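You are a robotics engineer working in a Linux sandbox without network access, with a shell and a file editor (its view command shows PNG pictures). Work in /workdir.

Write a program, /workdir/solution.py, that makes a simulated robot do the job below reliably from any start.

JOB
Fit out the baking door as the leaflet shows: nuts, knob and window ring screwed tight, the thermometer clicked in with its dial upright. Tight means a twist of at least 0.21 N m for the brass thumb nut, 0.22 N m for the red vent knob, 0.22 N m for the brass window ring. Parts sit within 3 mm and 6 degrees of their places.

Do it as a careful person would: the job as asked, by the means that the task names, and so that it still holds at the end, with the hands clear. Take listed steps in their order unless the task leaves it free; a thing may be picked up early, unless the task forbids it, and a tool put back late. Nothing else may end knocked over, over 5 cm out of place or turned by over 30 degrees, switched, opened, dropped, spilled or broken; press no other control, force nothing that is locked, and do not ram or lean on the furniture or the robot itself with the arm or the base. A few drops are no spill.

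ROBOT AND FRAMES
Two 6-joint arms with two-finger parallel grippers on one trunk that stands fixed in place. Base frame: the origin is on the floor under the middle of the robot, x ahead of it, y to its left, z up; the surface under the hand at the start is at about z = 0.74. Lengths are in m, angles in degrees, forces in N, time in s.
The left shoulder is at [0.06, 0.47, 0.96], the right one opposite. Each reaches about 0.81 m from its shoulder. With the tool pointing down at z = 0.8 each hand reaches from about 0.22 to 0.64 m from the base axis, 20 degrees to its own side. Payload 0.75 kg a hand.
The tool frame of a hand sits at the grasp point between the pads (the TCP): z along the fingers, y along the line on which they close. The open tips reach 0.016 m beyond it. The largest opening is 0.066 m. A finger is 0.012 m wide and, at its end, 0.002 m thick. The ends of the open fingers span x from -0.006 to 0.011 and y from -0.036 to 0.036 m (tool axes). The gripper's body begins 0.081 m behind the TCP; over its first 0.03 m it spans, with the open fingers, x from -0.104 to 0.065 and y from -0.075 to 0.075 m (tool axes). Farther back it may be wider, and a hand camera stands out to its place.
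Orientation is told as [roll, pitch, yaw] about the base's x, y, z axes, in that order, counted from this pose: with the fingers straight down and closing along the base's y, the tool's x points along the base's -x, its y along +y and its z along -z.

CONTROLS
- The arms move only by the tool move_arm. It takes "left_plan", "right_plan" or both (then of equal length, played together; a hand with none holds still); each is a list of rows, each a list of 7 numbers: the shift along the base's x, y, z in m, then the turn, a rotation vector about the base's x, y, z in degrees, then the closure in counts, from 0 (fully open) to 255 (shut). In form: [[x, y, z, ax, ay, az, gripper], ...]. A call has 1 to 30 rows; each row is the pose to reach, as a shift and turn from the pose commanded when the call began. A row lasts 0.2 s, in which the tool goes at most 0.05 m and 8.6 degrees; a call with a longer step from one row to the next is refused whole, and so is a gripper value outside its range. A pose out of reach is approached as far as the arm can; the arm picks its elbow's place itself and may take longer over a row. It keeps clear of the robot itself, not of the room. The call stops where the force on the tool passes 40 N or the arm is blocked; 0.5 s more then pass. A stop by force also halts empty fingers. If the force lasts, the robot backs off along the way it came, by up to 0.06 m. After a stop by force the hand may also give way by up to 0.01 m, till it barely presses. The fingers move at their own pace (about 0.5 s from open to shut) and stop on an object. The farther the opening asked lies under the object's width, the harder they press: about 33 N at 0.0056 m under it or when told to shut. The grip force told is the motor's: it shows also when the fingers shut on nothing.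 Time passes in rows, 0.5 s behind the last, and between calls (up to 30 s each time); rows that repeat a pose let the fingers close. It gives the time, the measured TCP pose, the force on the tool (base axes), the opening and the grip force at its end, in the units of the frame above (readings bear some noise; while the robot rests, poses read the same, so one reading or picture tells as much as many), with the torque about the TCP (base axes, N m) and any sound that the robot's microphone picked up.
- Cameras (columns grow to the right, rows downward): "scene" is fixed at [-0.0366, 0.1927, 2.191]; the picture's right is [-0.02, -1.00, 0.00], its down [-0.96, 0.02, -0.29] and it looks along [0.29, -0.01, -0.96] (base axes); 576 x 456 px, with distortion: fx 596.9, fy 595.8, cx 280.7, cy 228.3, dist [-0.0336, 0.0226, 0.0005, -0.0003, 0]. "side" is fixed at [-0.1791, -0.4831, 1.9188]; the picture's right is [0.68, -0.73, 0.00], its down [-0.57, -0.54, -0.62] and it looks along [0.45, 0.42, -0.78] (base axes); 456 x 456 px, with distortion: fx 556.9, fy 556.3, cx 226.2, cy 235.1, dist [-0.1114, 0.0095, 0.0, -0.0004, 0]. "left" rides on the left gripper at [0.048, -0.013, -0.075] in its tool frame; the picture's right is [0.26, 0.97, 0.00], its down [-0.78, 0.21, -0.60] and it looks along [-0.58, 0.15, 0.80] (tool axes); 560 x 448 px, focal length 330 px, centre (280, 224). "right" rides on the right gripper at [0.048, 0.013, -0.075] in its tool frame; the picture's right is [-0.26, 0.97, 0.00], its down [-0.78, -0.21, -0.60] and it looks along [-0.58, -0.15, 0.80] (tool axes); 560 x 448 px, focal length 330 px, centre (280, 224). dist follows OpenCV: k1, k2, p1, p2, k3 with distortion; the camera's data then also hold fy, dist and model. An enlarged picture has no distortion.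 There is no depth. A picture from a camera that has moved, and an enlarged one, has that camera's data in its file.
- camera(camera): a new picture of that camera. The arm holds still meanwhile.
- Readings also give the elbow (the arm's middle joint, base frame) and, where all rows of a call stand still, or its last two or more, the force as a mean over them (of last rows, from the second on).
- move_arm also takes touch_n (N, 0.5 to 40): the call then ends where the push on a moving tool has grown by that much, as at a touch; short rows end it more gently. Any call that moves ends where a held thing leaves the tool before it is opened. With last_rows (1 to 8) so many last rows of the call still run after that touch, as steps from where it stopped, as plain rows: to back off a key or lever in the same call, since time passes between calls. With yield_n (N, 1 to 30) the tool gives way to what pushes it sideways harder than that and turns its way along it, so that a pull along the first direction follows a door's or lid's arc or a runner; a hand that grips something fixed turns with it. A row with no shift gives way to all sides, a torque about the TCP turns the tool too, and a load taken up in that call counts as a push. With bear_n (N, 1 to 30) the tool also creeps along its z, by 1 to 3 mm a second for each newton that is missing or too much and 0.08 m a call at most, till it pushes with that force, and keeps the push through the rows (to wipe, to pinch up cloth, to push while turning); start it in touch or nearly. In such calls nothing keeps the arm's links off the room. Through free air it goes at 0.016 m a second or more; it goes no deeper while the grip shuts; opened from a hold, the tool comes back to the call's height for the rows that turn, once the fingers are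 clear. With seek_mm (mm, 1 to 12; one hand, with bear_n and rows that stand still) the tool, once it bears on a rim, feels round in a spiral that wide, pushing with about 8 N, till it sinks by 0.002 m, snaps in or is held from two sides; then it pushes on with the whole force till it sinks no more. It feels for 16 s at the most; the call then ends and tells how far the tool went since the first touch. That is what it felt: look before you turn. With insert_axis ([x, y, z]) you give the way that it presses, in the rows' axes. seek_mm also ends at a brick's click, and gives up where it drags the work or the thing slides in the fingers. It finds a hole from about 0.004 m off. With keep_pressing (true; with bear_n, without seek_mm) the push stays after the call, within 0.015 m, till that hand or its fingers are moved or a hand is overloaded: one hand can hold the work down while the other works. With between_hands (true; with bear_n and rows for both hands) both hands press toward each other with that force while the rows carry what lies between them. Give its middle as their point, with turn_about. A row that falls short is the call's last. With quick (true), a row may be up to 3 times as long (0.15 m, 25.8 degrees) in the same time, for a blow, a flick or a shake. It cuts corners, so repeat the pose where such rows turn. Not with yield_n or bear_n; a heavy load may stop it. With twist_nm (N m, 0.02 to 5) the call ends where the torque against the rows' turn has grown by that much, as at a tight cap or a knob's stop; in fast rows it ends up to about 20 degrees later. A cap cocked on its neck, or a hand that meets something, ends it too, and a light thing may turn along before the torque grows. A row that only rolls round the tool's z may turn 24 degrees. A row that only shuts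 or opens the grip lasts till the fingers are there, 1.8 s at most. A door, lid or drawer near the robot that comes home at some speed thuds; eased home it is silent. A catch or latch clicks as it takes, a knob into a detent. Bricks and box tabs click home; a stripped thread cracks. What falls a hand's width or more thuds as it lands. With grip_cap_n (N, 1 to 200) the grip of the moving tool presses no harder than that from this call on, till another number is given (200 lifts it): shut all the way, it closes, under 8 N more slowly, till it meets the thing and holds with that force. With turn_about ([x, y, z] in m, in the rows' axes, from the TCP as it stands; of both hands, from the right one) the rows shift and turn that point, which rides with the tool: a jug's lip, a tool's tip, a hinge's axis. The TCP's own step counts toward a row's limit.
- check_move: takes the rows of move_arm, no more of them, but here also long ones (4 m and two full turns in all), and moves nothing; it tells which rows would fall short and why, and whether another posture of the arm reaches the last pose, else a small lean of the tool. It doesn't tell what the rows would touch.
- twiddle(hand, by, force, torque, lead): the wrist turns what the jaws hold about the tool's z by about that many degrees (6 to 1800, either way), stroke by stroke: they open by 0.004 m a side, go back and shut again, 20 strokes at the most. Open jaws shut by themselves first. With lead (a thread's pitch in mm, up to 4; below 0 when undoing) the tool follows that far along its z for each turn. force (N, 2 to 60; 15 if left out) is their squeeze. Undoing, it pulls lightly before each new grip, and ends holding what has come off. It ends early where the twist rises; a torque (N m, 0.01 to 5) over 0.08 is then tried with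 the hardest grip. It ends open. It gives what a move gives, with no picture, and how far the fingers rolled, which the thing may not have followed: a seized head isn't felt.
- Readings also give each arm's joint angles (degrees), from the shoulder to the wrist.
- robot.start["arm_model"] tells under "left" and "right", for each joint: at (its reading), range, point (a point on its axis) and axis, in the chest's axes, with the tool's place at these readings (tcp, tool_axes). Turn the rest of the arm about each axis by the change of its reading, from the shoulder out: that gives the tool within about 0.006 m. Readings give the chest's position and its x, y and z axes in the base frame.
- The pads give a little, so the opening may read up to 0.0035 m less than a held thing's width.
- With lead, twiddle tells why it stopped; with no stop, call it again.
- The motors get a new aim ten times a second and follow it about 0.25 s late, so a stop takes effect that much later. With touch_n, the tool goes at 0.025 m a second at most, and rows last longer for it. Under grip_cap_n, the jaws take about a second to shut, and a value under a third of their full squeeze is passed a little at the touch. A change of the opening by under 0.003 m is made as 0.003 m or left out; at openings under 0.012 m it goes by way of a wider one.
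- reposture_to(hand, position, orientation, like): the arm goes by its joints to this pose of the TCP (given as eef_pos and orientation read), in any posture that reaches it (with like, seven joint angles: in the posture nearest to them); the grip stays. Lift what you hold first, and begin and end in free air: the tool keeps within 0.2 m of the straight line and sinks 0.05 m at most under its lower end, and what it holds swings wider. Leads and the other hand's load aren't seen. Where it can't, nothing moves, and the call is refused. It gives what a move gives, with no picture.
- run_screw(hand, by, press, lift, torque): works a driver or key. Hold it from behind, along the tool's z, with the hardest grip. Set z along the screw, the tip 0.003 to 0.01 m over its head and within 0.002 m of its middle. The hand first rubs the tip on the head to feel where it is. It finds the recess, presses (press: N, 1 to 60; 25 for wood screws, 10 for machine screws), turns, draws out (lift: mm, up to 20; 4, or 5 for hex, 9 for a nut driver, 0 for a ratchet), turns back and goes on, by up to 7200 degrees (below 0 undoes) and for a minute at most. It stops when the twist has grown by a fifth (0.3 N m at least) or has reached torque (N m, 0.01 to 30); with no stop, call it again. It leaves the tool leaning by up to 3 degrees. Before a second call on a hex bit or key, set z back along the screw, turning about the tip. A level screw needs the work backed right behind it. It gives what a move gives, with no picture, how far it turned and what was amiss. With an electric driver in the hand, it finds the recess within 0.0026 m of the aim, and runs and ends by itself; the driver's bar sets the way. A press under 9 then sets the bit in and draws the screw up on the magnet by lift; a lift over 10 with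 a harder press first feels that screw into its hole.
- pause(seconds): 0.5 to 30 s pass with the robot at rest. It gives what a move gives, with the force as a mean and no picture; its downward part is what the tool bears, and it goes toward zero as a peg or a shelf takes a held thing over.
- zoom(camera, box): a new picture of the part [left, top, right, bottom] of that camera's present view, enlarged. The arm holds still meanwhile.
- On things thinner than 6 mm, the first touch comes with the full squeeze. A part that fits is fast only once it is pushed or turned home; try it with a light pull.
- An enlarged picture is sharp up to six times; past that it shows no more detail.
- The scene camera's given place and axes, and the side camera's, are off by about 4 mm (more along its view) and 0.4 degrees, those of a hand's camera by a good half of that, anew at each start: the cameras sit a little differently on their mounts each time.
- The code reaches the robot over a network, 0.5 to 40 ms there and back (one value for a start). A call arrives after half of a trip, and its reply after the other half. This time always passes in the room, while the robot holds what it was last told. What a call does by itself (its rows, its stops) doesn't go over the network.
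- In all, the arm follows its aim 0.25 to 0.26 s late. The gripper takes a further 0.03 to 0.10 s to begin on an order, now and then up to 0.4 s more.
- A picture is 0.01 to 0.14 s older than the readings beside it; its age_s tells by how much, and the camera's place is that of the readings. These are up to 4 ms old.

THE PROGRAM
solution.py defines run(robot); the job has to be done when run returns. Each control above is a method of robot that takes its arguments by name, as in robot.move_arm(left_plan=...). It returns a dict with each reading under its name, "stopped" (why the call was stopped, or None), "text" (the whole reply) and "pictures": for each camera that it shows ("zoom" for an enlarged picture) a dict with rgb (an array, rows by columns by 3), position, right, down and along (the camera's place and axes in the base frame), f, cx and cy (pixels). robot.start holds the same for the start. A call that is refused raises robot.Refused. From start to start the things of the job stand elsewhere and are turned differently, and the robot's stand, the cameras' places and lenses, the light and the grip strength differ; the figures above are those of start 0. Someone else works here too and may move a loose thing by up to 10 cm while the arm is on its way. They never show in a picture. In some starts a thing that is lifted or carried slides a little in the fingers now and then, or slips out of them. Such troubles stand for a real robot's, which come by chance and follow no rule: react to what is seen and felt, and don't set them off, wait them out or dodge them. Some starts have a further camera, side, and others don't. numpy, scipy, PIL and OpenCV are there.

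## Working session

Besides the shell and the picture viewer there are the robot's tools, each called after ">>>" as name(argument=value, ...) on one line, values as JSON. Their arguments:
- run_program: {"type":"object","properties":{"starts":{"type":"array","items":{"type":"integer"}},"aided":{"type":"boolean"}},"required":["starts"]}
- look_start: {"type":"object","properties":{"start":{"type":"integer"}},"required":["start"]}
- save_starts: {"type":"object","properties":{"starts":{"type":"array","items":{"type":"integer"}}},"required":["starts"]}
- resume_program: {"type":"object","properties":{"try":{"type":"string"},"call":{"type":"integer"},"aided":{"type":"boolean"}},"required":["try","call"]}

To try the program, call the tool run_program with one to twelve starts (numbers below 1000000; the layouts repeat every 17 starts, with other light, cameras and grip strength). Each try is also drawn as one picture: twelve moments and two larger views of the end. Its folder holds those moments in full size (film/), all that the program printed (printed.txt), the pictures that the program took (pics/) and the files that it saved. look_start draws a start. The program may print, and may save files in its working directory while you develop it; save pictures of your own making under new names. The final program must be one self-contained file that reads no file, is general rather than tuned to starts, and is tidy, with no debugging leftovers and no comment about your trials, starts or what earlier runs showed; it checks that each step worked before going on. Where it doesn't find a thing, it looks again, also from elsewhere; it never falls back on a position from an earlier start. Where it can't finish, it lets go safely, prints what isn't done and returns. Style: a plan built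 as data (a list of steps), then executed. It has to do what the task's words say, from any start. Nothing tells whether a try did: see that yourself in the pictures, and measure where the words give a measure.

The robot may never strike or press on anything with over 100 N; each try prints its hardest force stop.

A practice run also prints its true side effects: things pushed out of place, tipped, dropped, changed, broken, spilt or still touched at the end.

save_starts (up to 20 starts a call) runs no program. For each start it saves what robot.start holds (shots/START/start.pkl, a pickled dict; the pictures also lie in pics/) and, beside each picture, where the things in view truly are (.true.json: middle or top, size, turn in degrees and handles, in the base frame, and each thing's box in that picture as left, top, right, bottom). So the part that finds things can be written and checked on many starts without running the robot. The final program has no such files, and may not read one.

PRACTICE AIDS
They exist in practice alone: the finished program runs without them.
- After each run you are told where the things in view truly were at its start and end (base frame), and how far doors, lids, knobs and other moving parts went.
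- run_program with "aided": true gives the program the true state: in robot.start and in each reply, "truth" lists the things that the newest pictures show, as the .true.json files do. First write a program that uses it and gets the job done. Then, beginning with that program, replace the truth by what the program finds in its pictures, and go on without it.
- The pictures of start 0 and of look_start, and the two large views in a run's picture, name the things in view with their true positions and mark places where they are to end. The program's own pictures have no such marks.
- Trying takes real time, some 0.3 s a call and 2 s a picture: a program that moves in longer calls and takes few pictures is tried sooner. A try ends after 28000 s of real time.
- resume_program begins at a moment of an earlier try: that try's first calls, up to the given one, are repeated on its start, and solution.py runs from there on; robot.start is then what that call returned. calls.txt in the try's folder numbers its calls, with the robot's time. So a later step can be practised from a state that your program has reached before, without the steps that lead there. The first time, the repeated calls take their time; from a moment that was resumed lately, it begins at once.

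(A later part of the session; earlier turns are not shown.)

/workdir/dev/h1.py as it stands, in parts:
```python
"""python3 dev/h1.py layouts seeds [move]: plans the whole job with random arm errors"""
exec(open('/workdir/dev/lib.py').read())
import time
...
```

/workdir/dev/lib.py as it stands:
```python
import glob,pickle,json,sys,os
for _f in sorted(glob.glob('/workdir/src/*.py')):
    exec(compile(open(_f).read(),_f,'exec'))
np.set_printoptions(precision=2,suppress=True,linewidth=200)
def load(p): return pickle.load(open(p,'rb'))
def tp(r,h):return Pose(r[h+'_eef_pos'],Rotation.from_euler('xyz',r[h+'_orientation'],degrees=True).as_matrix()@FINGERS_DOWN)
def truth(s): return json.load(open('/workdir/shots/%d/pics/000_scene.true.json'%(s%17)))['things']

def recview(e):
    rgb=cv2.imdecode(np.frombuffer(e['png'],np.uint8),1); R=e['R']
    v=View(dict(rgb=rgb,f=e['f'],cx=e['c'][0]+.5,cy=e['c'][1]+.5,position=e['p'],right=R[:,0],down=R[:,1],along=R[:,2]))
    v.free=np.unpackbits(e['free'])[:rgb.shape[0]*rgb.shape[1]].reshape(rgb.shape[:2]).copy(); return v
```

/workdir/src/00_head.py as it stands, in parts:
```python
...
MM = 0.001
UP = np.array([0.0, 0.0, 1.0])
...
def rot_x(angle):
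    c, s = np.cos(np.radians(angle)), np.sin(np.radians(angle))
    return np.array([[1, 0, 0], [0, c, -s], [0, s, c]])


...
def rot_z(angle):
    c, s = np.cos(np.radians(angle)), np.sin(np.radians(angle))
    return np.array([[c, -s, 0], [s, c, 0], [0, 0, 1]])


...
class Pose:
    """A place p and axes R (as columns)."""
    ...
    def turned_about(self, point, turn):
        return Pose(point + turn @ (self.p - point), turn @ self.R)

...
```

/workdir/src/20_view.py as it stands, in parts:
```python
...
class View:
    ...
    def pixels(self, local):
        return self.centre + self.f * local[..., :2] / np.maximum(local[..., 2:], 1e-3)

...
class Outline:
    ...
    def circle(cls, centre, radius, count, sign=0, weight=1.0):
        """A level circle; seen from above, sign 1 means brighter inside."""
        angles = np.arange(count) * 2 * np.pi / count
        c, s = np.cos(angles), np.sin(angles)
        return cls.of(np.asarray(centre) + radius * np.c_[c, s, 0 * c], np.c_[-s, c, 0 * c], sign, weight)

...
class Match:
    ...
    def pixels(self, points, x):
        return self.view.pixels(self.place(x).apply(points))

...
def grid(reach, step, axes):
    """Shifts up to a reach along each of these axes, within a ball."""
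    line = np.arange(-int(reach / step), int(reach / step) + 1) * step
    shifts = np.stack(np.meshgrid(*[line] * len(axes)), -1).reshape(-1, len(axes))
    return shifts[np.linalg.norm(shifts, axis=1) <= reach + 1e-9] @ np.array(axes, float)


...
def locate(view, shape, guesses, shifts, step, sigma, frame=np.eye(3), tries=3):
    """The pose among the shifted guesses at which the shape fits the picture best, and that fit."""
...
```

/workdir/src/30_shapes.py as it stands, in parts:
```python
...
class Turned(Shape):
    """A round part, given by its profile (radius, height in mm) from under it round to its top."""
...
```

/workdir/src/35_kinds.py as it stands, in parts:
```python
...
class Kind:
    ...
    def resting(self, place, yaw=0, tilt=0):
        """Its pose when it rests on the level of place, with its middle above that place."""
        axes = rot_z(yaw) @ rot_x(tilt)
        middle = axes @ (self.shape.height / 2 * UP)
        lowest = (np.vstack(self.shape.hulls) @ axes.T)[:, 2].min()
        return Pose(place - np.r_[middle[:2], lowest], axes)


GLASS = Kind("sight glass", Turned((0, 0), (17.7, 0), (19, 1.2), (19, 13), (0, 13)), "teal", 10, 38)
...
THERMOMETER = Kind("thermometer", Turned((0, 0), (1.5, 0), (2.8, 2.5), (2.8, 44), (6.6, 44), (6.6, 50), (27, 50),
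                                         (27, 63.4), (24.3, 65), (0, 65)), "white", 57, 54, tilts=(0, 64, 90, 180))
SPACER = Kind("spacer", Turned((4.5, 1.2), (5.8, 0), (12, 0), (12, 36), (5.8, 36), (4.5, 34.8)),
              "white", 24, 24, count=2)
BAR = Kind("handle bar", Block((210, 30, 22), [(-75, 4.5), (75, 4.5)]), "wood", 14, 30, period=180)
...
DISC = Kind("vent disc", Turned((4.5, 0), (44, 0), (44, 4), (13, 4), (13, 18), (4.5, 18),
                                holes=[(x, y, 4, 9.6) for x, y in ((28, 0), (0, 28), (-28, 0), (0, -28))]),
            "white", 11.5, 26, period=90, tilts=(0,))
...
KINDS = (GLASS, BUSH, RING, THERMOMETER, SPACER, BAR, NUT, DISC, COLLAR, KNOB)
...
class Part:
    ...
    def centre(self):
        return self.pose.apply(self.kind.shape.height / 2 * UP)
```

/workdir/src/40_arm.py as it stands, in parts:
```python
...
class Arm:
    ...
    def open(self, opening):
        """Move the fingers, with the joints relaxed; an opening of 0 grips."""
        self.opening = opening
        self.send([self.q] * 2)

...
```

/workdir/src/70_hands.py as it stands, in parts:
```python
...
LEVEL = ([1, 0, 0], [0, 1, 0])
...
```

View /tmp/n1.png

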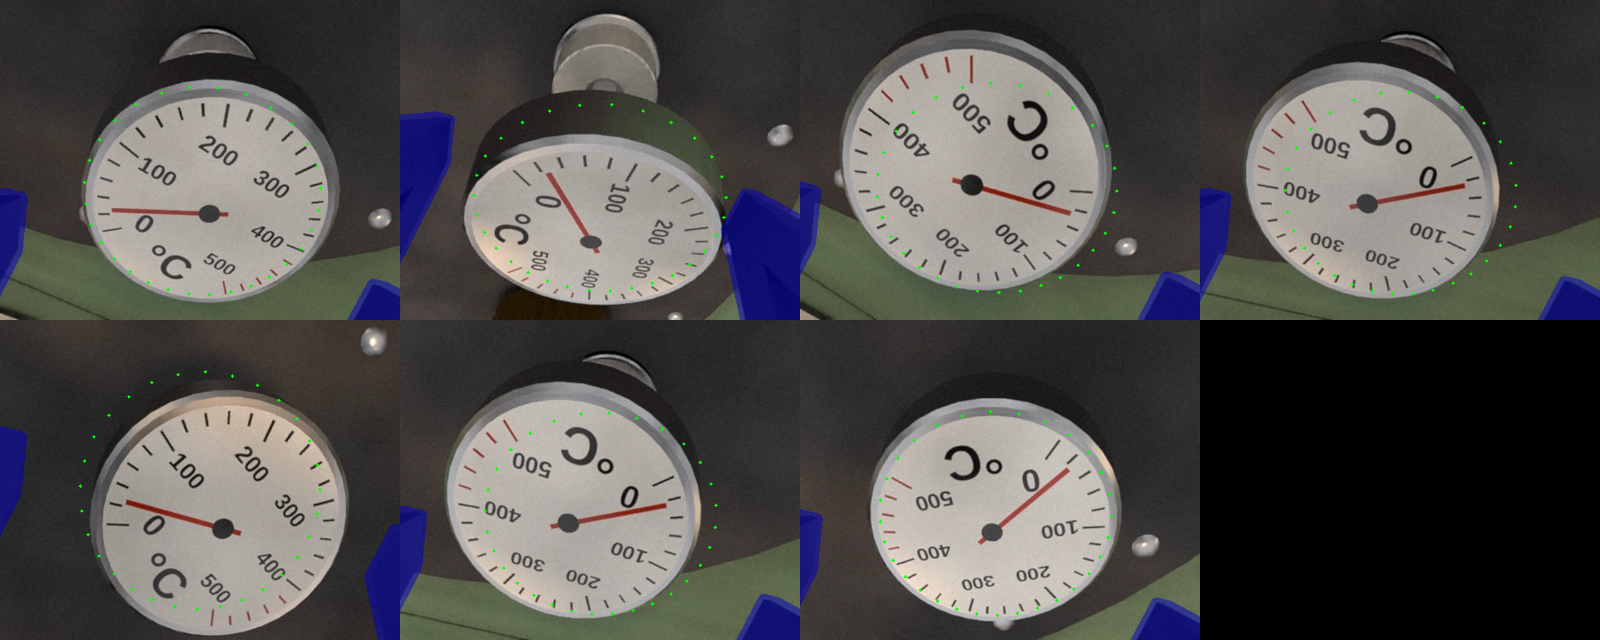

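```bash
cd /workdir; grep -l "held thing left" runs/01*/dev.txt | while read f; do grep -B12 "TEXT.*held thing left" $f | grep -E "take |held thing|put " | cut -c1-130 | sed "s|^|$(echo $f | cut -d/ -f2) |"; done; for s in 68 70 79 80 82 83; do grep -A22 "TROUBLE.*held" runs/017_start$s/dev.txt | grep -E "take |sight_loose" | cut -c1-220; done; grep -h "sight_held" runs/017*/dev.txt | grep locate | cut -c1-130
```

```text
013_start1 [322 555]   TEXT move_arm stopped in row 1 (left hand): the held thing left the tool; the commanded pose is now the measured one |
013_start1 [353 603]   TEXT move_arm stopped in row 3 (left hand): the held thing left the tool; the commanded pose is now the measured one |
013_start1 [500 856]   TEXT move_arm stopped in row 3 (left hand): the held thing left the tool; the commanded pose is now the measured one |
013_start1 [528 904]   TEXT move_arm stopped in row 3 (left hand): the held thing left the tool; the commanded pose is now the measured one |
013_start2 [265 466]   TEXT move_arm stopped in row 3 (left hand): the held thing left the tool; the commanded pose is now the measured one |
013_start2 [295 517]   TEXT move_arm stopped in row 2 (left hand): the held thing left the tool; the commanded pose is now the measured one |
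013_start2 [322 563]   TEXT move_arm stopped in row 3 (left hand): the held thing left the tool; the commanded pose is now the measured one |
013_start2 [495 876]   TEXT move_arm stopped in row 7 (right hand): the held thing left the tool; the commanded pose is now the measured one 
013_start7 [374 650]   TEXT move_arm stopped in row 14 (right hand): the held thing left the tool; the commanded pose is now the measured one
013_start7 [410 705]   TEXT move_arm stopped in row 3 (right hand): the held thing left the tool; the commanded pose is now the measured one 
013_start7 [448 764]   TEXT move_arm stopped in row 1 (right hand): the held thing left the tool; the commanded pose is now the measured one 
013_start7 [448 764] TROUBLE the right arm stopped in row 1 (right hand): the held thing left the tool; the commanded pose is now the measure
013_start7 [449 764]   TEXT move_arm stopped in row 1 (right hand): the held thing left the tool; the commanded pose is now the measured one 
015_start34 [3116 2614]   TEXT move_arm stopped in row 20 (left hand): the held thing left the tool; the commanded pose is now the measured on
015_start47 [233 456] take thermometer left 270 40 0 [307.97  80.05 799.  ] tilt 90
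015_start47 [241 469] put [80. 65.  4.] yaw -0 tilt 0
015_start47 [242 471]   TEXT move_arm stopped in row 6 (left hand): the held thing left the tool; the commanded pose is now the measured one |
015_start54 [126 255] take window ring right 315 32 0 [ 407.66 -186.23  740.  ] tilt 0
015_start54 [137 281] put [ 80. -65.  36.] yaw 135 tilt 0
015_start54 [138 283]   TEXT move_arm stopped in row 6 (right hand): the held thing left the tool; the commanded pose is now the measured one 
017_start68 [415 688] take handle bar left 0 0 0 [474.93 558.74 740.  ] tilt 0
017_start68 [426 707] put [-15.   0.  68.] yaw -90 tilt 0
017_start68 [427 709]   TEXT move_arm stopped in row 6 (left hand): the held thing left the tool; the commanded pose is now the measured one |
017_start70 [403 710] take handle bar left 0 0 0 [535.51 282.94 740.  ] tilt 0
017_start70 [411 722] put [-15.  -0.  68.] yaw -90 tilt 0
017_start70 [412 724]   TEXT move_arm stopped in row 6 (left hand): the held thing left the tool; the commanded pose is now the measured one |
017_start79 [888 1513] take vent disc right 45 24 0 [ 491.59 -389.37  740.  ] tilt 0
017_start79 [896 1530] put [-100.   -0.   32.] yaw 0 tilt 0
017_start79 [897 1532]   TEXT move_arm stopped in row 7 (right hand): the held thing left the tool; the commanded pose is now the measured one
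017_start80 [757 1367] take vent disc left 300 0 0 [295.48  93.44 771.03] tilt 0
017_start80 [770 1399] put [-100.   -0.   32.] yaw -0 tilt 0
017_start80 [771 1401]   TEXT move_arm stopped in row 6 (left hand): the held thing left the tool; the commanded pose is now the measured one 
017_start82 [492 888] take handle bar left 180 0 0 [579.38 409.11 740.  ] tilt 0
017_start82 [502 903] put [-15.  -0.  68.] yaw 90 tilt 0
017_start82 [503 905]   TEXT move_arm stopped in row 7 (left hand): the held thing left the tool; the commanded pose is now the measured one |
017_start82 [792 1384] take vent disc right 150 32 0 [ 344.53 -119.47  740.  ] tilt 0
017_start82 [802 1408] put [-100.   -0.   32.] yaw -90 tilt 0
017_start82 [803 1410]   TEXT move_arm stopped in row 6 (right hand): the held thing left the tool; the commanded pose is now the measured one
017_start83 [769 1233] take thumb nut left 0 16 0 [618.76 434.84 740.  ] tilt 0
017_start83 [778 1252] put [-15. -75.  90.] yaw -60 tilt 0
017_start83 [779 1254]   TEXT move_arm stopped in row 5 (left hand): the held thing left the tool; the commanded pose is now the measured one 
[442 718] take handle bar left 0 0 0 [476.14 559.64 740.  ] tilt 0
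[445 727] locate sight_loose handle bar share 1.00 n 69 sc 0.26 d [ 0.49  2.06 -0.05  0.01 -0.02 -0.01] tilt 0.0 T [(array([ 75., 373.,  11.]), -90.0, 0)]
[427 735] take handle bar left 0 0 0 [537.89 276.71 740.  ] tilt 0
[430 746] locate sight_loose handle bar share 1.00 n 96 sc 0.26 d [-0.06  1.33  0.45  0.03 -0.09 -0.16] tilt 0.1 T [(array([139., 236.,  11.]), 10.0, 0)]
[912 1543] take vent disc right 315 24 0 [ 490.  -390.9  740. ] tilt 0
[915 1552] locate sight_loose vent disc share 0.95 n 184 sc 0.43 d [ 0.72  0.75 -0.85  0.04 -0.08  0.23] tilt 0.1 T [(array([   3., -471.,    9.]), 6.0, 0)]
[787 1414] take vent disc left 300 0 0 [293.65  92.42 772.  ] tilt 0
[791 1427] locate sight_loose vent disc share 0.87 n 235 sc 0.56 d [ 0.5   0.43 -0.75 -0.03  0.02  0.42] tilt 0.0 T [(array([-100.,    0.,   41.]), -175.0, 0)]
[518 916] take handle bar left 180 0 0 [587.61 417.38 740.  ] tilt 0
[521 926] locate sight_loose handle bar share 1.00 n 71 sc 0.23 d [-0.36 -0.42  0.24 -0.02 -0.06  0.02] tilt 0.1 T [(array([146., 274.,  11.]), -14.0, 0)]
[819 1425] take vent disc right 150 32 0 [ 344.61 -118.68  740.  ] tilt 0
[823 1438] locate sight_loose vent disc share 0.95 n 172 sc 0.42 d [ 0.75  0.43  1.08 -0.01  0.05 -0.33] tilt 0.1 T [(array([ -96., -261.,    9.]), -82.0, 0)]
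[794 1265] take thumb nut left 345 16 0 [622.22 381.49 740.  ] tilt 0
[797 1276] locate sight_loose thumb nut share 0.56 n 67 sc 0.60 d [ 0.7   2.27 -1.13 -0.    0.03  0.  ] tilt 0.0 T [(array([-15.,  75.,  98.]), -89.0, 0), (array([181., 390.,   9.]), -152.0, 1)]
[66 164] locate sight_held sight glass share 0.96 n 52 sc 0.56 d [ 0.45 -1.13  1.81 -0.17 -0.03  0.01] tilt 0.1 T [(array([ 80., -
[95 216] locate sight_held bush share 0.66 n 58 sc 0.60 d [ 0.51  0.55  0.05  1.63 -0.89 -0.02] tilt 1.8 T [(array([-111., -120., 
[120 263] locate sight_held bush share 0.75 n 60 sc 0.51 d [ 0.47 -0.06 -0.16 -0.31 -0.64 -0.  ] tilt 0.9 T [(array([81., 66., 71.
[148 300] locate sight_held window ring share 0.62 n 105 sc 0.58 d [ 1.54 -0.88 -1.3  -0.26 -0.53 -0.03] tilt 0.4 T [(array([ 79.,
[274 477] locate sight_held thermometer share 0.69 n 101 sc 0.53 d [-0.84 -0.25 -4.56  9.21 -7.56 -0.32] tilt 91.1 T [(array([ 23.
[295 511] locate sight_held thermometer share 0.65 n 79 sc 0.43 d [-0.79 -1.02 -0.47 -0.35  0.24 -0.04] tilt 0.2 T [(array([79., 6
[365 626] locate sight_held spacer share 0.88 n 79 sc 0.57 d [-0.49  0.34 -3.12  0.62  1.12  0.  ] tilt 1.4 T [(array([213., 144.,
[395 664] locate sight_held spacer share 0.83 n 71 sc 0.56 d [ 0.02  0.22  0.15  0.06 -0.    0.  ] tilt 0.4 T [(array([-16., -75.,
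[746 1266] locate sight_held collar share 0.78 n 52 sc 0.53 d [ 0.28  0.11 -1.31 -0.37  0.01  0.05] tilt 0.6 T [(array([-100.,   -
[65 156] locate sight_held sight glass share 0.65 n 39 sc 0.58 d [ 0.   -0.02  1.22  0.6   0.23 -0.25] tilt 0.8 T [(array([  26., 
[128 269] locate sight_held bush share 0.69 n 59 sc 0.62 d [ 0.98  1.56 -0.7   1.52 -0.8  -0.03] tilt 1.8 T [(array([-109., -117.,
[152 314] locate sight_held bush share 0.75 n 60 sc 0.52 d [ 0.45 -0.03  0.4   0.08  0.22 -0.  ] tilt 0.4 T [(array([79., 64., 70.
[207 418] locate sight_held window ring share 0.82 n 163 sc 0.53 d [ 0.22 -0.19 -0.33 -0.2  -0.48  0.03] tilt 0.2 T [(array([ 82.,
[337 601] locate sight_held thermometer share 0.73 n 94 sc 0.44 d [ 0.12  0.52 -0.54  0.59 -0.49  0.04] tilt 1.1 T [(array([80., 6
[408 715] locate sight_held spacer share 0.78 n 69 sc 0.48 d [-0.14  0.21 -0.18  0.11  0.13 -0.  ] tilt 0.2 T [(array([211., -58.,
[509 855] locate sight_held thumb nut share 0.72 n 63 sc 0.40 d [-0.09 -0.06 -0.13  0.04 -0.03  0.  ] tilt 0.3 T [(array([-16.,  7
[746 1294] locate sight_held vent disc share 0.77 n 137 sc 0.58 d [ 0.94  0.73 -2.52  0.44 -0.36 -1.86] tilt 0.8 T [(array([-103.,
[780 1350] locate sight_held collar share 0.63 n 48 sc 0.63 d [ 1.01 -0.7  -0.61  0.6   0.65 -0.  ] tilt 1.1 T [(array([-100.,    
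[61 148] locate sight_held sight glass share 0.92 n 59 sc 0.55 d [ 0.14  0.86 -5.12  0.71  0.05 -0.03] tilt 0.7 T [(array([ 82., -
[90 192] locate sight_held bush share 0.71 n 60 sc 0.50 d [-0.05 -0.29 -0.29 -1.68  1.03 -0.02] tilt 2.0 T [(array([-109., -119., 
[114 236] locate sight_held bush share 0.72 n 66 sc 0.60 d [ 0.07  0.29  0.51  1.63  0.31 -0.08] tilt 1.8 T [(array([81., 66., 69.
[145 285] locate sight_held window ring share 0.71 n 123 sc 0.64 d [ 0.42  0.51 -0.99  0.71 -0.36 -0.16] tilt 0.5 T [(array([ 79.,
[281 531] locate sight_held thermometer share 0.66 n 83 sc 0.47 d [-0.32 -1.97  0.64  0.04 -0.11 -0.05] tilt 0.5 T [(array([80., 6
[724 1269] locate sight_held collar share 0.69 n 50 sc 0.60 d [ 0.53  0.88 -1.53 -0.69  0.33 -0.01] tilt 0.3 T [(array([-99.,   1.
[87 192] locate sight_held bush share 0.76 n 59 sc 0.53 d [ 0.07 -0.12  0.74 -0.27  0.15  0.  ] tilt 0.6 T [(array([-112., -121., 
[111 237] locate sight_held bush share 0.72 n 58 sc 0.64 d [ 0.87 -0.65  0.69 -0.5  -0.44 -0.  ] tilt 0.9 T [(array([81., 65., 71.
[142 279] locate sight_held window ring share 0.63 n 95 sc 0.56 d [ 0.46 -2.1  -0.79 -0.48 -0.26 -0.09] tilt 0.5 T [(array([ 80., 
[280 529] locate sight_held thermometer share 0.64 n 95 sc 0.53 d [ 0.45 -0.76 -1.34  0.17 -0.15 -0.02] tilt 89.8 T [(array([-111.
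[303 566] locate sight_held thermometer share 0.75 n 96 sc 0.55 d [ 0.71  0.8   0.5   0.94 -0.46  0.07] tilt 1.3 T [(array([80., 6
[406 719] locate sight_held spacer share 0.76 n 65 sc 0.47 d [-0.57  0.92  1.27 -0.46 -0.1  -0.03] tilt 0.8 T [(array([-15., -76.,
[581 1002] locate sight_held thumb nut share 0.85 n 61 sc 0.51 d [ 0.75 -1.17  0.59 -0.36 -0.13  0.04] tilt 0.8 T [(array([-15.,  
[758 1309] locate sight_held collar share 0.86 n 54 sc 0.45 d [ 0.76 -2.3   1.95 -0.05 -0.05  0.02] tilt 0.7 T [(array([-110., -12
[780 1350] locate sight_held collar share 0.73 n 54 sc 0.48 d [ 0.69 -0.61 -0.69  0.85  0.59  0.01] tilt 0.9 T [(array([-100.,   -
[84 171] locate sight_held bush share 0.65 n 64 sc 0.62 d [ 1.26  1.95  1.59  0.23 -0.01 -0.07] tilt 0.7 T [(array([81., 66., 73.]
[236 386] locate sight_held thermometer share 0.80 n 83 sc 0.59 d [ 0.66  2.22 -1.21  1.44 -0.34  0.03] tilt 2.2 T [(array([80., 6
[694 1157] locate sight_held collar share 0.66 n 54 sc 0.55 d [ 0.12 -0.21  0.26  0.66  0.51  0.08] tilt 0.8 T [(array([-101.,    
[144 316] locate sight_held bush share 0.84 n 67 sc 0.46 d [ 0.85 -0.59  0.2   0.39  0.45 -0.  ] tilt 0.6 T [(array([81., 66., 70.
[179 376] locate sight_held window ring share 0.67 n 101 sc 0.50 d [-0.16  0.49 -1.04  0.35  0.16 -0.11] tilt 0.1 T [(array([ 79.,
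[371 698] locate sight_held thermometer share 0.82 n 100 sc 0.43 d [ 0.18  0.51  1.06  0.21 -0.02  0.04] tilt 1.0 T [(array([82., 
[441 810] locate sight_held spacer share 0.82 n 73 sc 0.52 d [ 1.13 -0.55  1.32  0.52  0.42 -0.01] tilt 1.0 T [(array([-66., 254.,
[513 916] locate sight_held handle bar share 0.98 n 64 sc 0.47 d [ 0.24 -0.93  4.83  0.33  0.02  0.1 ] tilt 0.7 T [(array([-13.,  
[854 1493] locate sight_held vent disc share 0.80 n 133 sc 0.56 d [ 0.07 -0.25 -0.02  0.06 -0.04  0.24] tilt 0.4 T [(array([-100.,
[888 1542] locate sight_held collar share 0.77 n 55 sc 0.42 d [ 0.39  0.41  0.42 -0.58  0.21 -0.04] tilt 0.5 T [(array([-100.,    
[88 189] locate sight_held bush share 0.75 n 59 sc 0.52 d [-0.35 -0.97  0.36 -0.57  0.36  0.  ] tilt 0.8 T [(array([-111., -122., 
[112 233] locate sight_held bush share 0.72 n 61 sc 0.47 d [-0.79  0.94 -0.13  1.33  1.41  0.03] tilt 1.8 T [(array([79., 65., 68.
[146 286] locate sight_held window ring share 0.75 n 132 sc 0.62 d [ 0.24  0.19 -0.68  0.27 -0.49  0.1 ] tilt 0.3 T [(array([ 81.,
[300 573] locate sight_held thermometer share 0.77 n 97 sc 0.45 d [ 0.03  0.68 -0.76  0.05 -0.02  0.  ] tilt 0.4 T [(array([82., 6
[591 1086] locate sight_held thumb nut share 0.84 n 63 sc 0.52 d [ 0.67 -1.38  3.03 -0.42 -0.37 -0.09] tilt 0.7 T [(array([-15.,  
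[758 1368] locate sight_held collar share 0.68 n 50 sc 0.50 d [ 0.49  0.22 -0.9  -1.14  0.73 -0.01] tilt 1.5 T [(array([-99.,   0.
[61 156] locate sight_held sight glass share 0.65 n 42 sc 0.59 d [-0.42 -1.03  0.6   0.44 -0.85  0.31] tilt 0.9 T [(array([ 78., -
[88 193] locate sight_held bush share 0.64 n 67 sc 0.60 d [ 1.1   0.33 -0.    0.44 -0.34 -0.15] tilt 0.4 T [(array([-112., -121., 
[112 237] locate sight_held bush share 0.71 n 66 sc 0.52 d [ 0.25 -0.51  0.98  1.37  0.47  0.08] tilt 1.4 T [(array([81., 66., 71.
[172 353] locate sight_held window ring share 0.72 n 76 sc 0.22 d [ 0.75 -1.12  7.57  8.28  0.26 -1.21] tilt 8.8 T [(array([ 81., 
[458 730] locate sight_held thermometer share 0.53 n 67 sc 0.55 d [-1.3   0.36  2.6   0.16  0.64  0.13] tilt 0.8 T [(array([ 78., 
[954 1607] locate sight_held collar share 0.67 n 47 sc 0.60 d [ 0.1  -0.43  0.57 -1.34  0.99 -0.13] tilt 1.4 T [(array([-100.,    
[76 174] locate sight_held sight glass share 0.88 n 56 sc 0.46 d [ 0.11 -0.33 -3.91 -0.39 -0.07  0.05] tilt 0.5 T [(array([ 79., -
[104 223] locate sight_held bush share 0.75 n 58 sc 0.56 d [-0.07 -0.37  0.93  0.76 -0.5   0.  ] tilt 1.0 T [(array([-111., -120.,
[128 268] locate sight_held bush share 0.79 n 63 sc 0.61 d [ 2.35 -1.22  1.95 -0.41 -0.69 -0.  ] tilt 0.8 T [(array([81., 65., 71.
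[163 334] locate sight_held window ring share 0.62 n 92 sc 0.46 d [-0.23  0.42 -0.91  0.17  0.1  -0.07] tilt 0.4 T [(array([ 79., 
[313 612] locate sight_held thermometer share 0.52 n 66 sc 0.59 d [-1.13 -0.67 -0.1   0.56  0.86  0.7 ] tilt 1.4 T [(array([79., 6
[377 722] locate sight_held spacer share 0.83 n 72 sc 0.51 d [ 0.07  0.04  0.64 -0.18  0.1   0.  ] tilt 0.3 T [(array([-16.,  76.,
[586 1075] locate sight_held thumb nut share 0.75 n 54 sc 0.38 d [ 0.16 -0.01 -0.24 -0.03  0.01  0.02] tilt 0.1 T [(array([-15.,  
[830 1485] locate sight_held collar share 0.81 n 59 sc 0.53 d [ 0.13 -0.44 -0.18 -0.99  0.36 -0.06] tilt 0.9 T [(array([-100.,    
[106 240] locate sight_held sight glass share 0.91 n 51 sc 0.41 d [ 0.31 -0.74 -3.76 -1.13 -0.27  0.01] tilt 1.0 T [(array([ 81., 
[137 296] locate sight_held bush share 0.74 n 61 sc 0.43 d [-0.26 -0.8   0.49 -1.29  0.8  -0.01] tilt 1.4 T [(array([-111., -120.,
[161 340] locate sight_held bush share 0.72 n 58 sc 0.54 d [ 0.36 -0.15  0.69 -0.4  -0.77 -0.  ] tilt 0.8 T [(array([81., 66., 70.
[195 400] locate sight_held window ring share 0.59 n 98 sc 0.59 d [ 0.21  0.56 -0.44  0.53  0.03 -0.22] tilt 0.4 T [(array([-111.,
[220 446] locate sight_held window ring share 0.69 n 120 sc 0.55 d [ 0.79 -0.58 -0.58 -0.27 -0.39  0.02] tilt 0.1 T [(array([ 80.,
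[363 703] locate sight_held thermometer share 0.70 n 72 sc 0.50 d [ 0.05  1.97 -0.55  1.87 -0.13  0.15] tilt 2.4 T [(array([79., 6
[562 984] locate sight_held thumb nut share 0.80 n 66 sc 0.45 d [-0.07 -0.1   0.37 -0.03 -0.2   0.  ] tilt 0.1 T [(array([-44., 23
[835 1460] locate sight_held vent disc share 0.80 n 151 sc 0.56 d [ 0.2  -0.05 -2.13  0.74 -0.46 -0.04] tilt 0.6 T [(array([-100.,
[60 150] locate sight_held sight glass share 0.75 n 41 sc 0.56 d [ 0.51  1.01  0.14  0.98 -0.56  0.22] tilt 1.0 T [(array([ 80., -
[85 186] locate sight_held bush share 0.72 n 62 sc 0.42 d [-0.21 -0.66  0.1  -1.86  1.08 -0.02] tilt 1.9 T [(array([-109., -119., 
[108 228] locate sight_held bush share 0.74 n 68 sc 0.64 d [0.12 0.1  0.32 1.73 0.47 0.  ] tilt 1.8 T [(array([79., 66., 70.]), -1
[139 275] locate sight_held window ring share 0.59 n 95 sc 0.58 d [-0.1   1.93 -5.11 -0.1   0.07 -0.05] tilt 0.5 T [(array([ 80., 
[367 632] locate sight_held thermometer share 0.68 n 109 sc 0.55 d [-0.    0.24  1.11  8.52  8.44 -0.3 ] tilt 89.9 T [(array([-66.
[388 665] locate sight_held thermometer share 0.64 n 82 sc 0.55 d [ 0.1   0.5   0.97  0.59 -0.16  0.01] tilt 1.0 T [(array([80., 6
[806 1290] locate sight_held thumb nut share 0.57 n 43 sc 0.45 d [ 0.6  -0.85 -1.81  0.4   0.3   0.03] tilt 0.5 T [(array([-15.,  
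[1300 1876] locate sight_held collar share 0.75 n 54 sc 0.47 d [ 0.6   0.53 -0.24 -0.56  0.44 -0.04] tilt 0.6 T [(array([-99.,   0
[86 194] locate sight_held bush share 0.70 n 70 sc 0.45 d [-0.61  0.82  0.77 -0.4  -0.01 -0.19] tilt 0.5 T [(array([-110., -121., 
[110 241] locate sight_held bush share 0.79 n 63 sc 0.53 d [ 0.09  0.14  0.52  0.04  0.06 -0.  ] tilt 0.3 T [(array([80., 65., 69.
[141 295] locate sight_held window ring share 0.70 n 105 sc 0.48 d [-0.24  0.26 -0.54  0.18  0.36 -0.27] tilt 0.4 T [(array([ 80.,
[273 555] locate sight_held thermometer share 0.70 n 113 sc 0.52 d [  0.68  -0.63   0.4  -17.09 -16.84   0.35] tilt 90.0 T [(array
[296 590] locate sight_held thermometer share 0.52 n 73 sc 0.64 d [-6.62 -6.28 -3.96  0.27 -0.07  0.09] tilt 0.6 T [(array([81., 6
[369 712] locate sight_held spacer share 0.85 n 75 sc 0.56 d [ 0.02 -0.1   1.33 -0.1  -0.08 -0.01] tilt 0.2 T [(array([-15.,  75.,
[400 770] locate sight_held spacer share 0.97 n 89 sc 0.39 d [ 0.56  0.12  1.21 -0.24  0.38  0.09] tilt 0.6 T [(array([-15.,  76.,
[770 1374] locate sight_held collar share 0.79 n 57 sc 0.45 d [ 0.37  0.1   0.84 -0.78  0.5  -0.03] tilt 0.7 T [(array([-100.,    
```

```bash
cd /workdir; ls runs/017_start83 runs/017_start83/film; ls runs/017_start83/pics | wc -l; ls runs/017_start83/pics | sed -n 1,12p; sed -n 776,800p runs/017_start83/calls.txt | cut -c1-160; cat > /tmp/n2.py <<'EOF'
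exec(open('/workdir/dev/lib.py').read())
R=[e for e in load('/workdir/runs/017_start83/rec.pkl') if e['tag']=='thumb nut' and 770<e['n']<840]
ims=[]
for e in R[:8]:
    v=recview(e);im=v.rgb.copy()
    if e['px'] is not None:
        for q,g in zip(e['px'],e['good']):cv2.circle(im,tuple(int(x) for x in q),2,(0,255,0) if g else (255,0,0),-1)
    im=cv2.resize(im,(400,320));cv2.putText(im,'%d %s'%(e['n'],e['how']),(5,20),0,.6,(255,255,0),1);ims.append(im)
while len(ims)<8:ims.append(ims[0]*0)
cv2.imwrite('/tmp/n1.png',np.vstack([np.hstack(ims[:4]),np.hstack(ims[4:])])[...,::-1])
EOF
python3 /tmp/n2.py
```

```text
runs/017_start83:
calls.txt
dev.txt
film
film.png
pics
printed.txt
raw.pkl
rec.pkl
solution.py

runs/017_start83/film:
00_0s.png
01_70s.png
02_146s.png
03_206s.png
04_323s.png
05_500s.png
06_761s.png
07_994s.png
08_1232s.png
09_1446s.png
10_1777s.png
11_2114s.png
440
000_left.json
000_left.png
000_right.json
000_right.png
000_scene.json
000_scene.png
000_side.json
000_side.png
008_zoom.json
008_zoom.png
009_zoom.json
009_zoom.png
776 1250.1 s move_arm
777 1250.9 s move_arm
778 1252.3 s move_arm
779 1254.4 s move_arm
780 1255.7 s move_arm
781 1256.8 s move_arm
782 1257.6 s reposture_to
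783 1258.5 s move_arm
784 1259.7 s move_arm
785 1260.4 s reposture_to
786 1265.4 s move_arm
787 1265.5 s zoom
788 1265.5 s zoom
789 1265.6 s zoom
790 1265.6 s zoom
791 1265.6 s zoom
792 1265.7 s zoom
793 1265.7 s zoom
794 1265.8 s zoom
795 1274.9 s move_arm
796 1276.4 s move_arm
797 1276.4 s zoom
798 1277.8 s move_arm
799 1279.8 s move_arm
800 1281.7 s move_arm
```

View /tmp/n1.png

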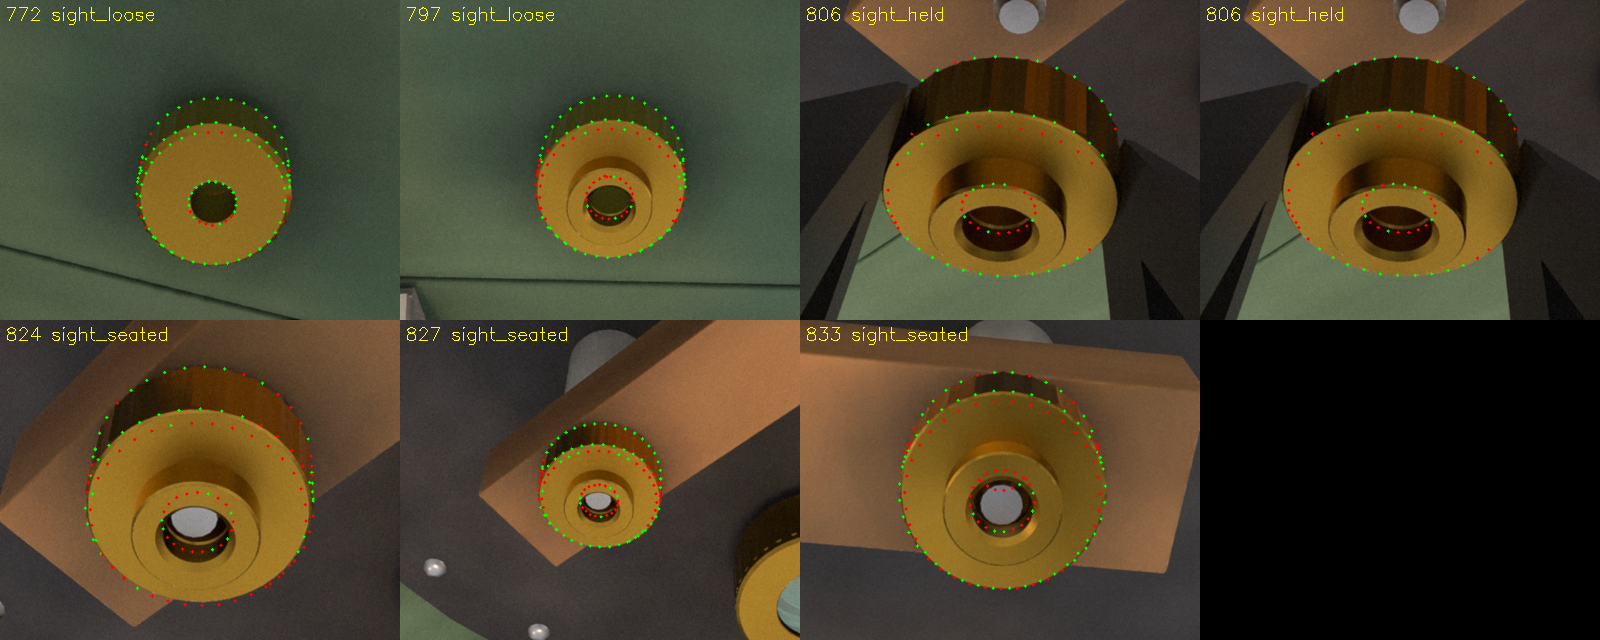

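```bash
cd /workdir; export OMP_NUM_THREADS=1; cat > /tmp/s1.py <<'EOF'
exec(open('/workdir/dev/lib.py').read())
import time
K={k.name:k for k in KINDS}
for d in sorted(glob.glob('/workdir/runs/%s*'%sys.argv[1]))[int(sys.argv[2])::2]:
  for e in load(d+'/rec.pkl'):
    if e.get('how')!='sight_loose':continue
    kind=K[e['tag']];view=recview(e);part=Part(kind,Pose(e['gp'],e['gR']));reach=.016;t=time.time()
    corners=np.vstack(part.hulls)
    def fitted(pose,turns):
        tipped=20<pose.tilt<160;c=Part(kind,pose).centre
        guesses=[pose.turned_about(c,rot_z(turn)) for turn in turns]
        tilting=2 if tipped or kind is THERMOMETER else .3
        return locate(view,kind.shape,guesses,grid(reach,MM,LEVEL),MM,[5,5,1.5,tilting,tilting,4])
    pose,m=fitted(part.pose,np.arange(-12,13,3) if kind.period or 20<part.pose.tilt<160 else [0])
    place=np.r_[part.centre[:2],corners[:,2].min()];s=''
    if kind in (BAR,DISC) or kind is SPACER and m.share>.8:continue
    for tilt in set(kind.tilts)|({180} if kind is GLASS else set()):
        if m.share>.8 and tilt%180:continue
        p2,m2=fitted(kind.resting(place,0,tilt),np.arange(0,360,10) if tilt%180 else [0]);s+=' %d:%.2f/%d'%(tilt,m2.share,m2.count)+('!' if m2.share>m.share+.05 else '')
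    print(d[-2:],e['n'],kind.name,'t%.0f %.2f/%d |'%(part.pose.tilt,m.share,m.count),s,'%.1fs'%(time.time()-t),flush=True)
EOF
python3 /tmp/s1.py 017 0 > /tmp/o0 & python3 /tmp/s1.py 017 1 > /tmp/o1; wait; cat /tmp/o0 /tmp/o1 | sort -k3,4 -s | cut -c1-110
```

```text
68 85 bush t0 0.98/104 |  0:0.97/103 180:0.20/31 0.2s
68 110 bush t0 0.92/97 |  0:0.94/99 180:0.14/23 0.2s
70 80 bush t0 0.95/100 |  0:0.95/100 180:0.19/30 0.2s
70 105 bush t0 0.87/97 |  0:0.88/98 180:0.28/43 0.2s
75 75 bush t0 0.73/85 |  0:0.74/87 90:0.32/46 72:0.21/24 180:0.16/25 2.3s
78 79 bush t0 1.00/106 |  0:1.00/106 180:0.15/23 0.2s
78 102 bush t0 0.90/95 |  0:0.90/95 180:0.20/31 0.2s
80 95 bush t0 0.90/95 |  0:0.90/95 180:0.11/17 0.2s
80 119 bush t0 0.89/93 |  0:0.91/96 180:0.17/27 0.2s
83 75 bush t0 0.95/100 |  0:0.95/100 180:0.18/29 0.2s
83 99 bush t0 0.84/96 |  0:0.87/99 180:0.28/44 0.2s
69 115 bush t0 0.92/97 |  0:0.92/97 180:0.21/32 0.2s
69 143 bush t0 0.93/99 |  0:0.94/99 180:0.13/21 0.2s
72 78 bush t0 0.97/102 |  0:0.97/102 180:0.14/22 0.2s
72 102 bush t0 0.94/99 |  0:0.93/98 180:0.16/25 0.2s
77 105 bush t0 0.85/89 |  0:0.86/90 180:0.17/26 0.2s
77 133 bush t0 0.94/99 |  0:0.93/98 180:0.15/23 0.2s
79 79 bush t0 0.71/79 |  0:0.71/79 90:0.35/51 72:0.28/32 180:0.22/34 1.9s
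79 102 bush t0 0.81/90 |  0:0.81/90 180:0.12/19 0.2s
82 128 bush t0 0.85/89 |  0:0.85/89 180:0.31/48 0.2s
82 152 bush t0 0.94/100 |  0:0.93/98 180:0.12/19 0.2s
88 76 bush t0 0.82/77 |  0:0.82/77 180:0.27/26 0.2s
88 101 bush t0 0.90/94 |  0:0.93/98 180:0.27/42 0.2s
68 736 collar t0 0.64/65 |  0:0.64/65 90:0.59/26 0.9s
70 714 collar t0 0.55/60 |  0:0.55/60 90:0.24/21 0.8s
75 685 collar t0 0.85/94 |  0:0.86/95 0.1s
78 748 collar t0 0.76/82 |  0:0.76/82 90:0.39/32 0.9s
80 821 collar t0 0.62/66 |  0:0.61/65 90:0.42/35 0.8s
83 1291 collar t0 0.66/72 |  0:0.66/72 90:0.39/32 0.6s
69 770 collar t0 0.78/85 |  0:0.79/86 90:0.22/18 0.7s
72 741 collar t0 0.82/75 |  0:0.82/75 0.1s
72 745 collar t0 0.74/60 |  0:0.74/60 90:0.55/26 1.0s
72 771 collar t0 0.51/56 |  0:0.52/57 90:0.28/23 0.8s
77 877 collar t0 0.62/66 |  0:0.61/65 90:0.41/34 0.7s
79 944 collar t0 0.65/67 |  0:0.65/67 90:0.45/37 0.8s
82 858 collar t0 0.67/69 |  0:0.67/69 90:0.48/39 1.0s
88 760 collar t0 0.66/70 |  0:0.66/70 90:0.38/31 0.8s
68 56 sight glass t0 0.95/72 |  0:0.95/72 180:0.63/74 0.2s
70 50 sight glass t0 0.75/57 |  0:0.75/57 90:0.37/33 180:0.63/74 0.9s
75 49 sight glass t0 0.79/59 |  0:0.79/59 90:0.23/21 180:0.58/68 0.9s
78 49 sight glass t0 0.92/69 |  0:0.93/70 180:0.60/70 0.2s
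80 51 sight glass t0 0.90/46 |  0:0.90/46 180:0.66/57 0.2s
83 50 sight glass t0 0.85/60 |  0:0.85/60 180:0.59/67 0.1s
69 52 sight glass t0 0.94/50 |  0:0.94/50 180:0.70/64 0.2s
69 80 sight glass t0 0.99/72 |  0:0.99/73 180:0.66/76 0.2s
72 49 sight glass t0 0.83/63 |  0:0.83/63 180:0.70/83 0.2s
77 51 sight glass t90 0.33/14 |  0:0.88/36! 90:0.37/15 180:0.70/51! 1.0s
77 52 sight glass t90 0.45/19 |  0:0.85/35! 90:0.33/15 180:0.73/53! 1.0s
77 56 sight glass t90 0.23/22 |  0:0.87/67! 90:0.27/25 180:0.58/69! 1.1s
77 58 sight glass t90 0.29/31 |  0:0.82/63! 90:0.30/28 180:0.55/66! 1.2s
77 61 sight glass t90 0.23/21 |  0:0.84/65! 90:0.21/19 180:0.58/69! 1.1s
77 74 sight glass t0 0.87/55 |  0:0.87/55 180:0.63/66 0.2s
79 52 sight glass t0 0.82/32 |  0:0.85/33 180:0.64/41 0.1s
82 50 sight glass t90 0.34/32 |  0:0.72/52! 90:0.40/34! 180:0.60/68! 1.1s
82 51 sight glass t90 0.32/30 |  0:0.86/62! 90:0.40/39! 180:0.62/71! 1.2s
82 54 sight glass t90 0.41/39 |  0:0.87/67! 90:0.43/40 180:0.64/76! 1.3s
82 56 sight glass t90 0.38/38 |  0:0.85/66! 90:0.41/37 180:0.60/72! 1.3s
82 59 sight glass t90 0.36/33 |  0:0.92/71! 90:0.32/30 180:0.69/82! 1.2s
82 71 sight glass t0 0.92/70 |  0:0.92/70 180:0.68/80 0.2s
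82 97 sight glass t0 0.87/66 |  0:0.83/62 180:0.59/69 0.2s
88 51 sight glass t0 0.89/50 |  0:0.89/50 180:0.63/61 0.2s
79 448 thermometer t0 0.66/96 |  0:0.66/96 90:0.30/45 64:0.25/26 180:0.19/35 2.9s
68 264 thermometer t64 0.72/131 |  0:0.24/19 90:0.30/65 64:0.70/129 180:0.27/56 4.7s
78 270 thermometer t64 0.25/46 |  0:0.21/19 90:0.59/86! 64:0.23/41 180:0.20/39 3.1s
78 271 thermometer t64 0.31/56 |  0:0.18/24 90:0.60/100! 64:0.28/50 180:0.27/49 3.3s
78 274 thermometer t64 0.33/70 |  0:0.23/34 90:0.66/147! 64:0.35/60 180:0.27/59 3.7s
78 276 thermometer t64 0.33/60 |  0:0.17/26 90:0.65/147! 64:0.39/85! 180:0.28/60 3.3s
78 279 thermometer t64 0.27/60 |  0:0.17/26 90:0.58/130! 64:0.39/77! 180:0.23/50 3.9s
80 303 thermometer t64 0.66/118 |  0:0.19/21 90:0.25/53 64:0.58/103 180:0.26/45 3.2s
68 285 thermometer t90 0.66/124 |  0:0.20/28 90:0.41/79 64:0.30/48 180:0.24/50 4.0s
70 270 thermometer t90 0.71/132 |  0:0.22/28 90:0.71/133 64:0.46/86 180:0.37/76 3.6s
75 227 thermometer t90 0.69/132 |  0:0.23/26 90:0.45/80 64:0.36/57 180:0.27/54 3.4s
78 291 thermometer t90 0.71/137 |  0:0.10/10 90:0.63/122 64:0.29/42 180:0.26/52 3.9s
83 357 thermometer t90 0.55/121 |  0:0.32/31 90:0.52/116 64:0.50/89 180:0.40/83 3.3s
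83 377 thermometer t90 0.64/117 |  0:0.35/46 90:0.45/76 64:0.41/75 180:0.37/78 3.0s
69 325 thermometer t90 0.60/101 |  0:0.18/25 90:0.60/100 64:0.34/61 180:0.25/46 4.2s
72 270 thermometer t90 0.58/127 |  0:0.14/13 90:0.37/77 64:0.27/48 180:0.27/55 4.0s
72 290 thermometer t90 0.67/122 |  0:0.28/39 90:0.37/68 64:0.29/52 180:0.38/80 4.0s
77 361 thermometer t90 0.67/129 |  0:0.26/36 90:0.69/134 64:0.43/80 180:0.31/63 3.5s
82 354 thermometer t90 0.64/115 |  0:0.16/21 90:0.66/129 64:0.24/43 180:0.27/50 4.1s
88 264 thermometer t90 0.64/139 |  0:0.29/29 90:0.66/118 64:0.47/90 180:0.43/91 3.7s
88 283 thermometer t90 0.51/79 |  0:0.32/43 90:0.50/83 64:0.39/68 180:0.46/94 3.5s
68 474 thumb nut t0 0.76/96 |  0:0.76/96 90:0.20/24 180:0.24/33 1.2s
68 584 thumb nut t0 0.80/103 |  0:0.80/103 180:0.22/30 0.2s
70 460 thumb nut t0 0.81/104 |  0:0.81/104 180:0.30/41 0.2s
70 570 thumb nut t0 0.92/109 |  0:0.92/108 180:0.47/62 0.2s
75 407 thumb nut t0 0.82/105 |  0:0.81/104 180:0.25/34 0.2s
75 537 thumb nut t0 0.85/97 |  0:0.85/97 180:0.18/24 0.2s
78 464 thumb nut t0 0.83/106 |  0:0.83/106 180:0.22/30 0.2s
78 581 thumb nut t0 0.88/101 |  0:0.88/101 180:0.23/30 0.2s
80 462 thumb nut t0 0.84/107 |  0:0.84/108 180:0.33/46 0.2s
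80 578 thumb nut t0 0.87/99 |  0:0.87/99 180:0.19/26 0.2s
83 662 thumb nut t0 0.83/106 |  0:0.83/106 180:0.31/42 0.2s
83 772 thumb nut t0 0.87/102 |  0:0.86/101 180:0.28/37 0.2s
83 797 thumb nut t0 0.48/57 |  0:0.49/58 90:0.33/47 180:0.45/60 1.0s
69 499 thumb nut t0 0.81/103 |  0:0.81/103 180:0.23/32 0.2s
69 612 thumb nut t0 0.83/106 |  0:0.83/105 180:0.23/31 0.2s
72 452 thumb nut t0 0.82/104 |  0:0.83/105 180:0.28/38 0.2s
72 571 thumb nut t0 0.88/101 |  0:0.88/101 180:0.20/26 0.2s
77 534 thumb nut t0 0.81/104 |  0:0.82/105 180:0.35/48 0.2s
77 677 thumb nut t0 0.84/107 |  0:0.84/107 180:0.23/31 0.2s
79 617 thumb nut t0 0.81/104 |  0:0.81/104 180:0.22/31 0.2s
79 731 thumb nut t0 0.87/103 |  0:0.86/102 180:0.23/31 0.2s
82 555 thumb nut t0 0.83/106 |  0:0.83/106 180:0.25/34 0.2s
82 681 thumb nut t0 0.82/104 |  0:0.82/104 180:0.22/30 0.2s
88 448 thumb nut t0 0.80/103 |  0:0.81/104 180:0.36/50 0.2s
88 578 thumb nut t0 0.83/105 |  0:0.83/105 180:0.28/38 0.2s
68 766 vent knob t0 0.87/86 |  0:0.87/86 180:0.23/30 0.2s
70 747 vent knob t0 0.81/87 |  0:0.81/87 180:0.11/16 0.2s
75 716 vent knob t0 0.87/94 |  0:0.86/93 180:0.19/26 0.2s
78 779 vent knob t0 0.86/82 |  0:0.86/82 180:0.15/19 0.2s
80 853 vent knob t0 0.91/100 |  0:0.90/99 180:0.19/26 0.2s
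83 1318 vent knob t0 0.83/91 |  0:0.83/91 180:0.27/38 0.2s
69 805 vent knob t0 0.90/84 |  0:0.90/84 180:0.10/13 0.2s
72 802 vent knob t0 0.95/104 |  0:0.95/104 180:0.31/43 0.2s
77 912 vent knob t0 0.87/96 |  0:0.87/96 180:0.13/18 0.2s
79 976 vent knob t0 0.94/104 |  0:0.94/104 180:0.21/29 0.2s
82 886 vent knob t0 0.90/94 |  0:0.90/94 180:0.32/45 0.2s
88 790 vent knob t0 0.92/100 |  0:0.92/100 180:0.14/20 0.2s
68 138 window ring t0 0.86/181 |  0:0.86/181 180:0.36/77 0.4s
70 135 window ring t0 0.79/182 |  0:0.79/182 90:0.16/25 180:0.35/85 1.9s
75 103 window ring t0 0.83/191 |  0:0.83/191 180:0.36/87 0.3s
78 136 window ring t0 0.79/178 |  0:0.80/179 90:0.21/28 180:0.38/90 1.7s
80 152 window ring t0 0.74/130 |  0:0.74/130 90:0.26/56 180:0.29/55 1.8s
83 129 window ring t0 0.80/139 |  0:0.79/138 90:0.22/45 180:0.37/67 1.6s
69 172 window ring t0 0.90/203 |  0:0.90/203 180:0.38/92 0.4s
69 198 window ring t0 0.77/172 |  0:0.79/176 90:0.28/51 180:0.41/100 1.8s
72 132 window ring t0 0.77/141 |  0:0.77/141 90:0.23/48 180:0.36/69 1.9s
77 168 window ring t0 0.76/137 |  0:0.76/137 90:0.21/44 180:0.37/73 1.7s
79 136 window ring t0 0.92/204 |  0:0.92/205 180:0.39/95 0.3s
79 161 window ring t0 0.72/129 |  0:0.70/126 90:0.19/43 180:0.27/51 1.7s
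82 185 window ring t0 0.86/181 |  0:0.85/179 180:0.51/113 0.3s
82 210 window ring t0 0.70/154 |  0:0.72/157 90:0.14/21 180:0.30/69 1.9s
88 131 window ring t0 0.80/140 |  0:0.80/140 180:0.34/66 0.3s
```

```bash
cd /workdir; export OMP_NUM_THREADS=1; cat > /tmp/n3.py <<'EOF'
exec(open('/workdir/dev/lib.py').read())
R={e['n']:e for e in load('/workdir/runs/017_start83/rec.pkl') if e['tag']=='thumb nut' and 770<e['n']<840}
prof=eval(sys.argv[1]);sh=Turned(*prof);ims=[]
for n in (772,797,806,824,827,833):
    e=R[n];v=recview(e);g=Pose(e['pp'],e['pR'])
    if n>780: g=g@Pose([0,0,.021],rot_x(180))
    pose,m=locate(v,sh,[g],grid(7*MM,.7*MM,np.eye(3)) if n>800 else grid(7*MM,.5*MM,LEVEL)+(0.740+.016*(n>780)-g.p[2])*UP,.7*MM,[3,3,2,.5,.5,1]);print(n,m.share,m.count,m.scatter,pose.p*1e3)
    px=m.pixels(m.rows[:,:3],m.x);c=px.mean(0);h=np.ptp(px,axis=0).max()*.6;s=520/(2*h)
    im=cv2.warpAffine(v.rgb,np.array([[s,0,260-s*c[0]],[0,s,260-s*c[1]]]),(520,520),flags=cv2.INTER_CUBIC);im=np.uint8(255*(im/255)**.7)
    for q,gd in zip((px-c)*s+260,m.good):cv2.circle(im,tuple(int(x) for x in q),2,(0,255,0) if gd else (255,0,0),-1)
    ims.append(im)
cv2.imwrite('/tmp/n1.png',np.vstack([np.hstack(ims[:3]),np.hstack(ims[3:])])[...,::-1])
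EOF
python3 /tmp/n3.py "((4.6, 0), (7, 0), (7, 5), (14.8, 5), (14.8, 14.5), (13.9, 16), (4.6, 16))"
```

```text
772 0.8803418803418803 103 0.5013818511068904 [618.78 437.49 741.58]
797 0.41044776119402987 55 0.7097042613270671 [623.99 383.85 755.95]
806 0.3684210526315789 42 0.6016252737872781 [427.59 -29.08 883.94]
824 0.48484848484848486 64 0.5720735036207562 [426.57 -27.03 846.95]
827 0.43478260869565216 60 0.579726071898408 [427.45 -27.77 844.77]
833 0.45588235294117646 62 0.5323924348046537 [427.46 -27.46 847.19]
```

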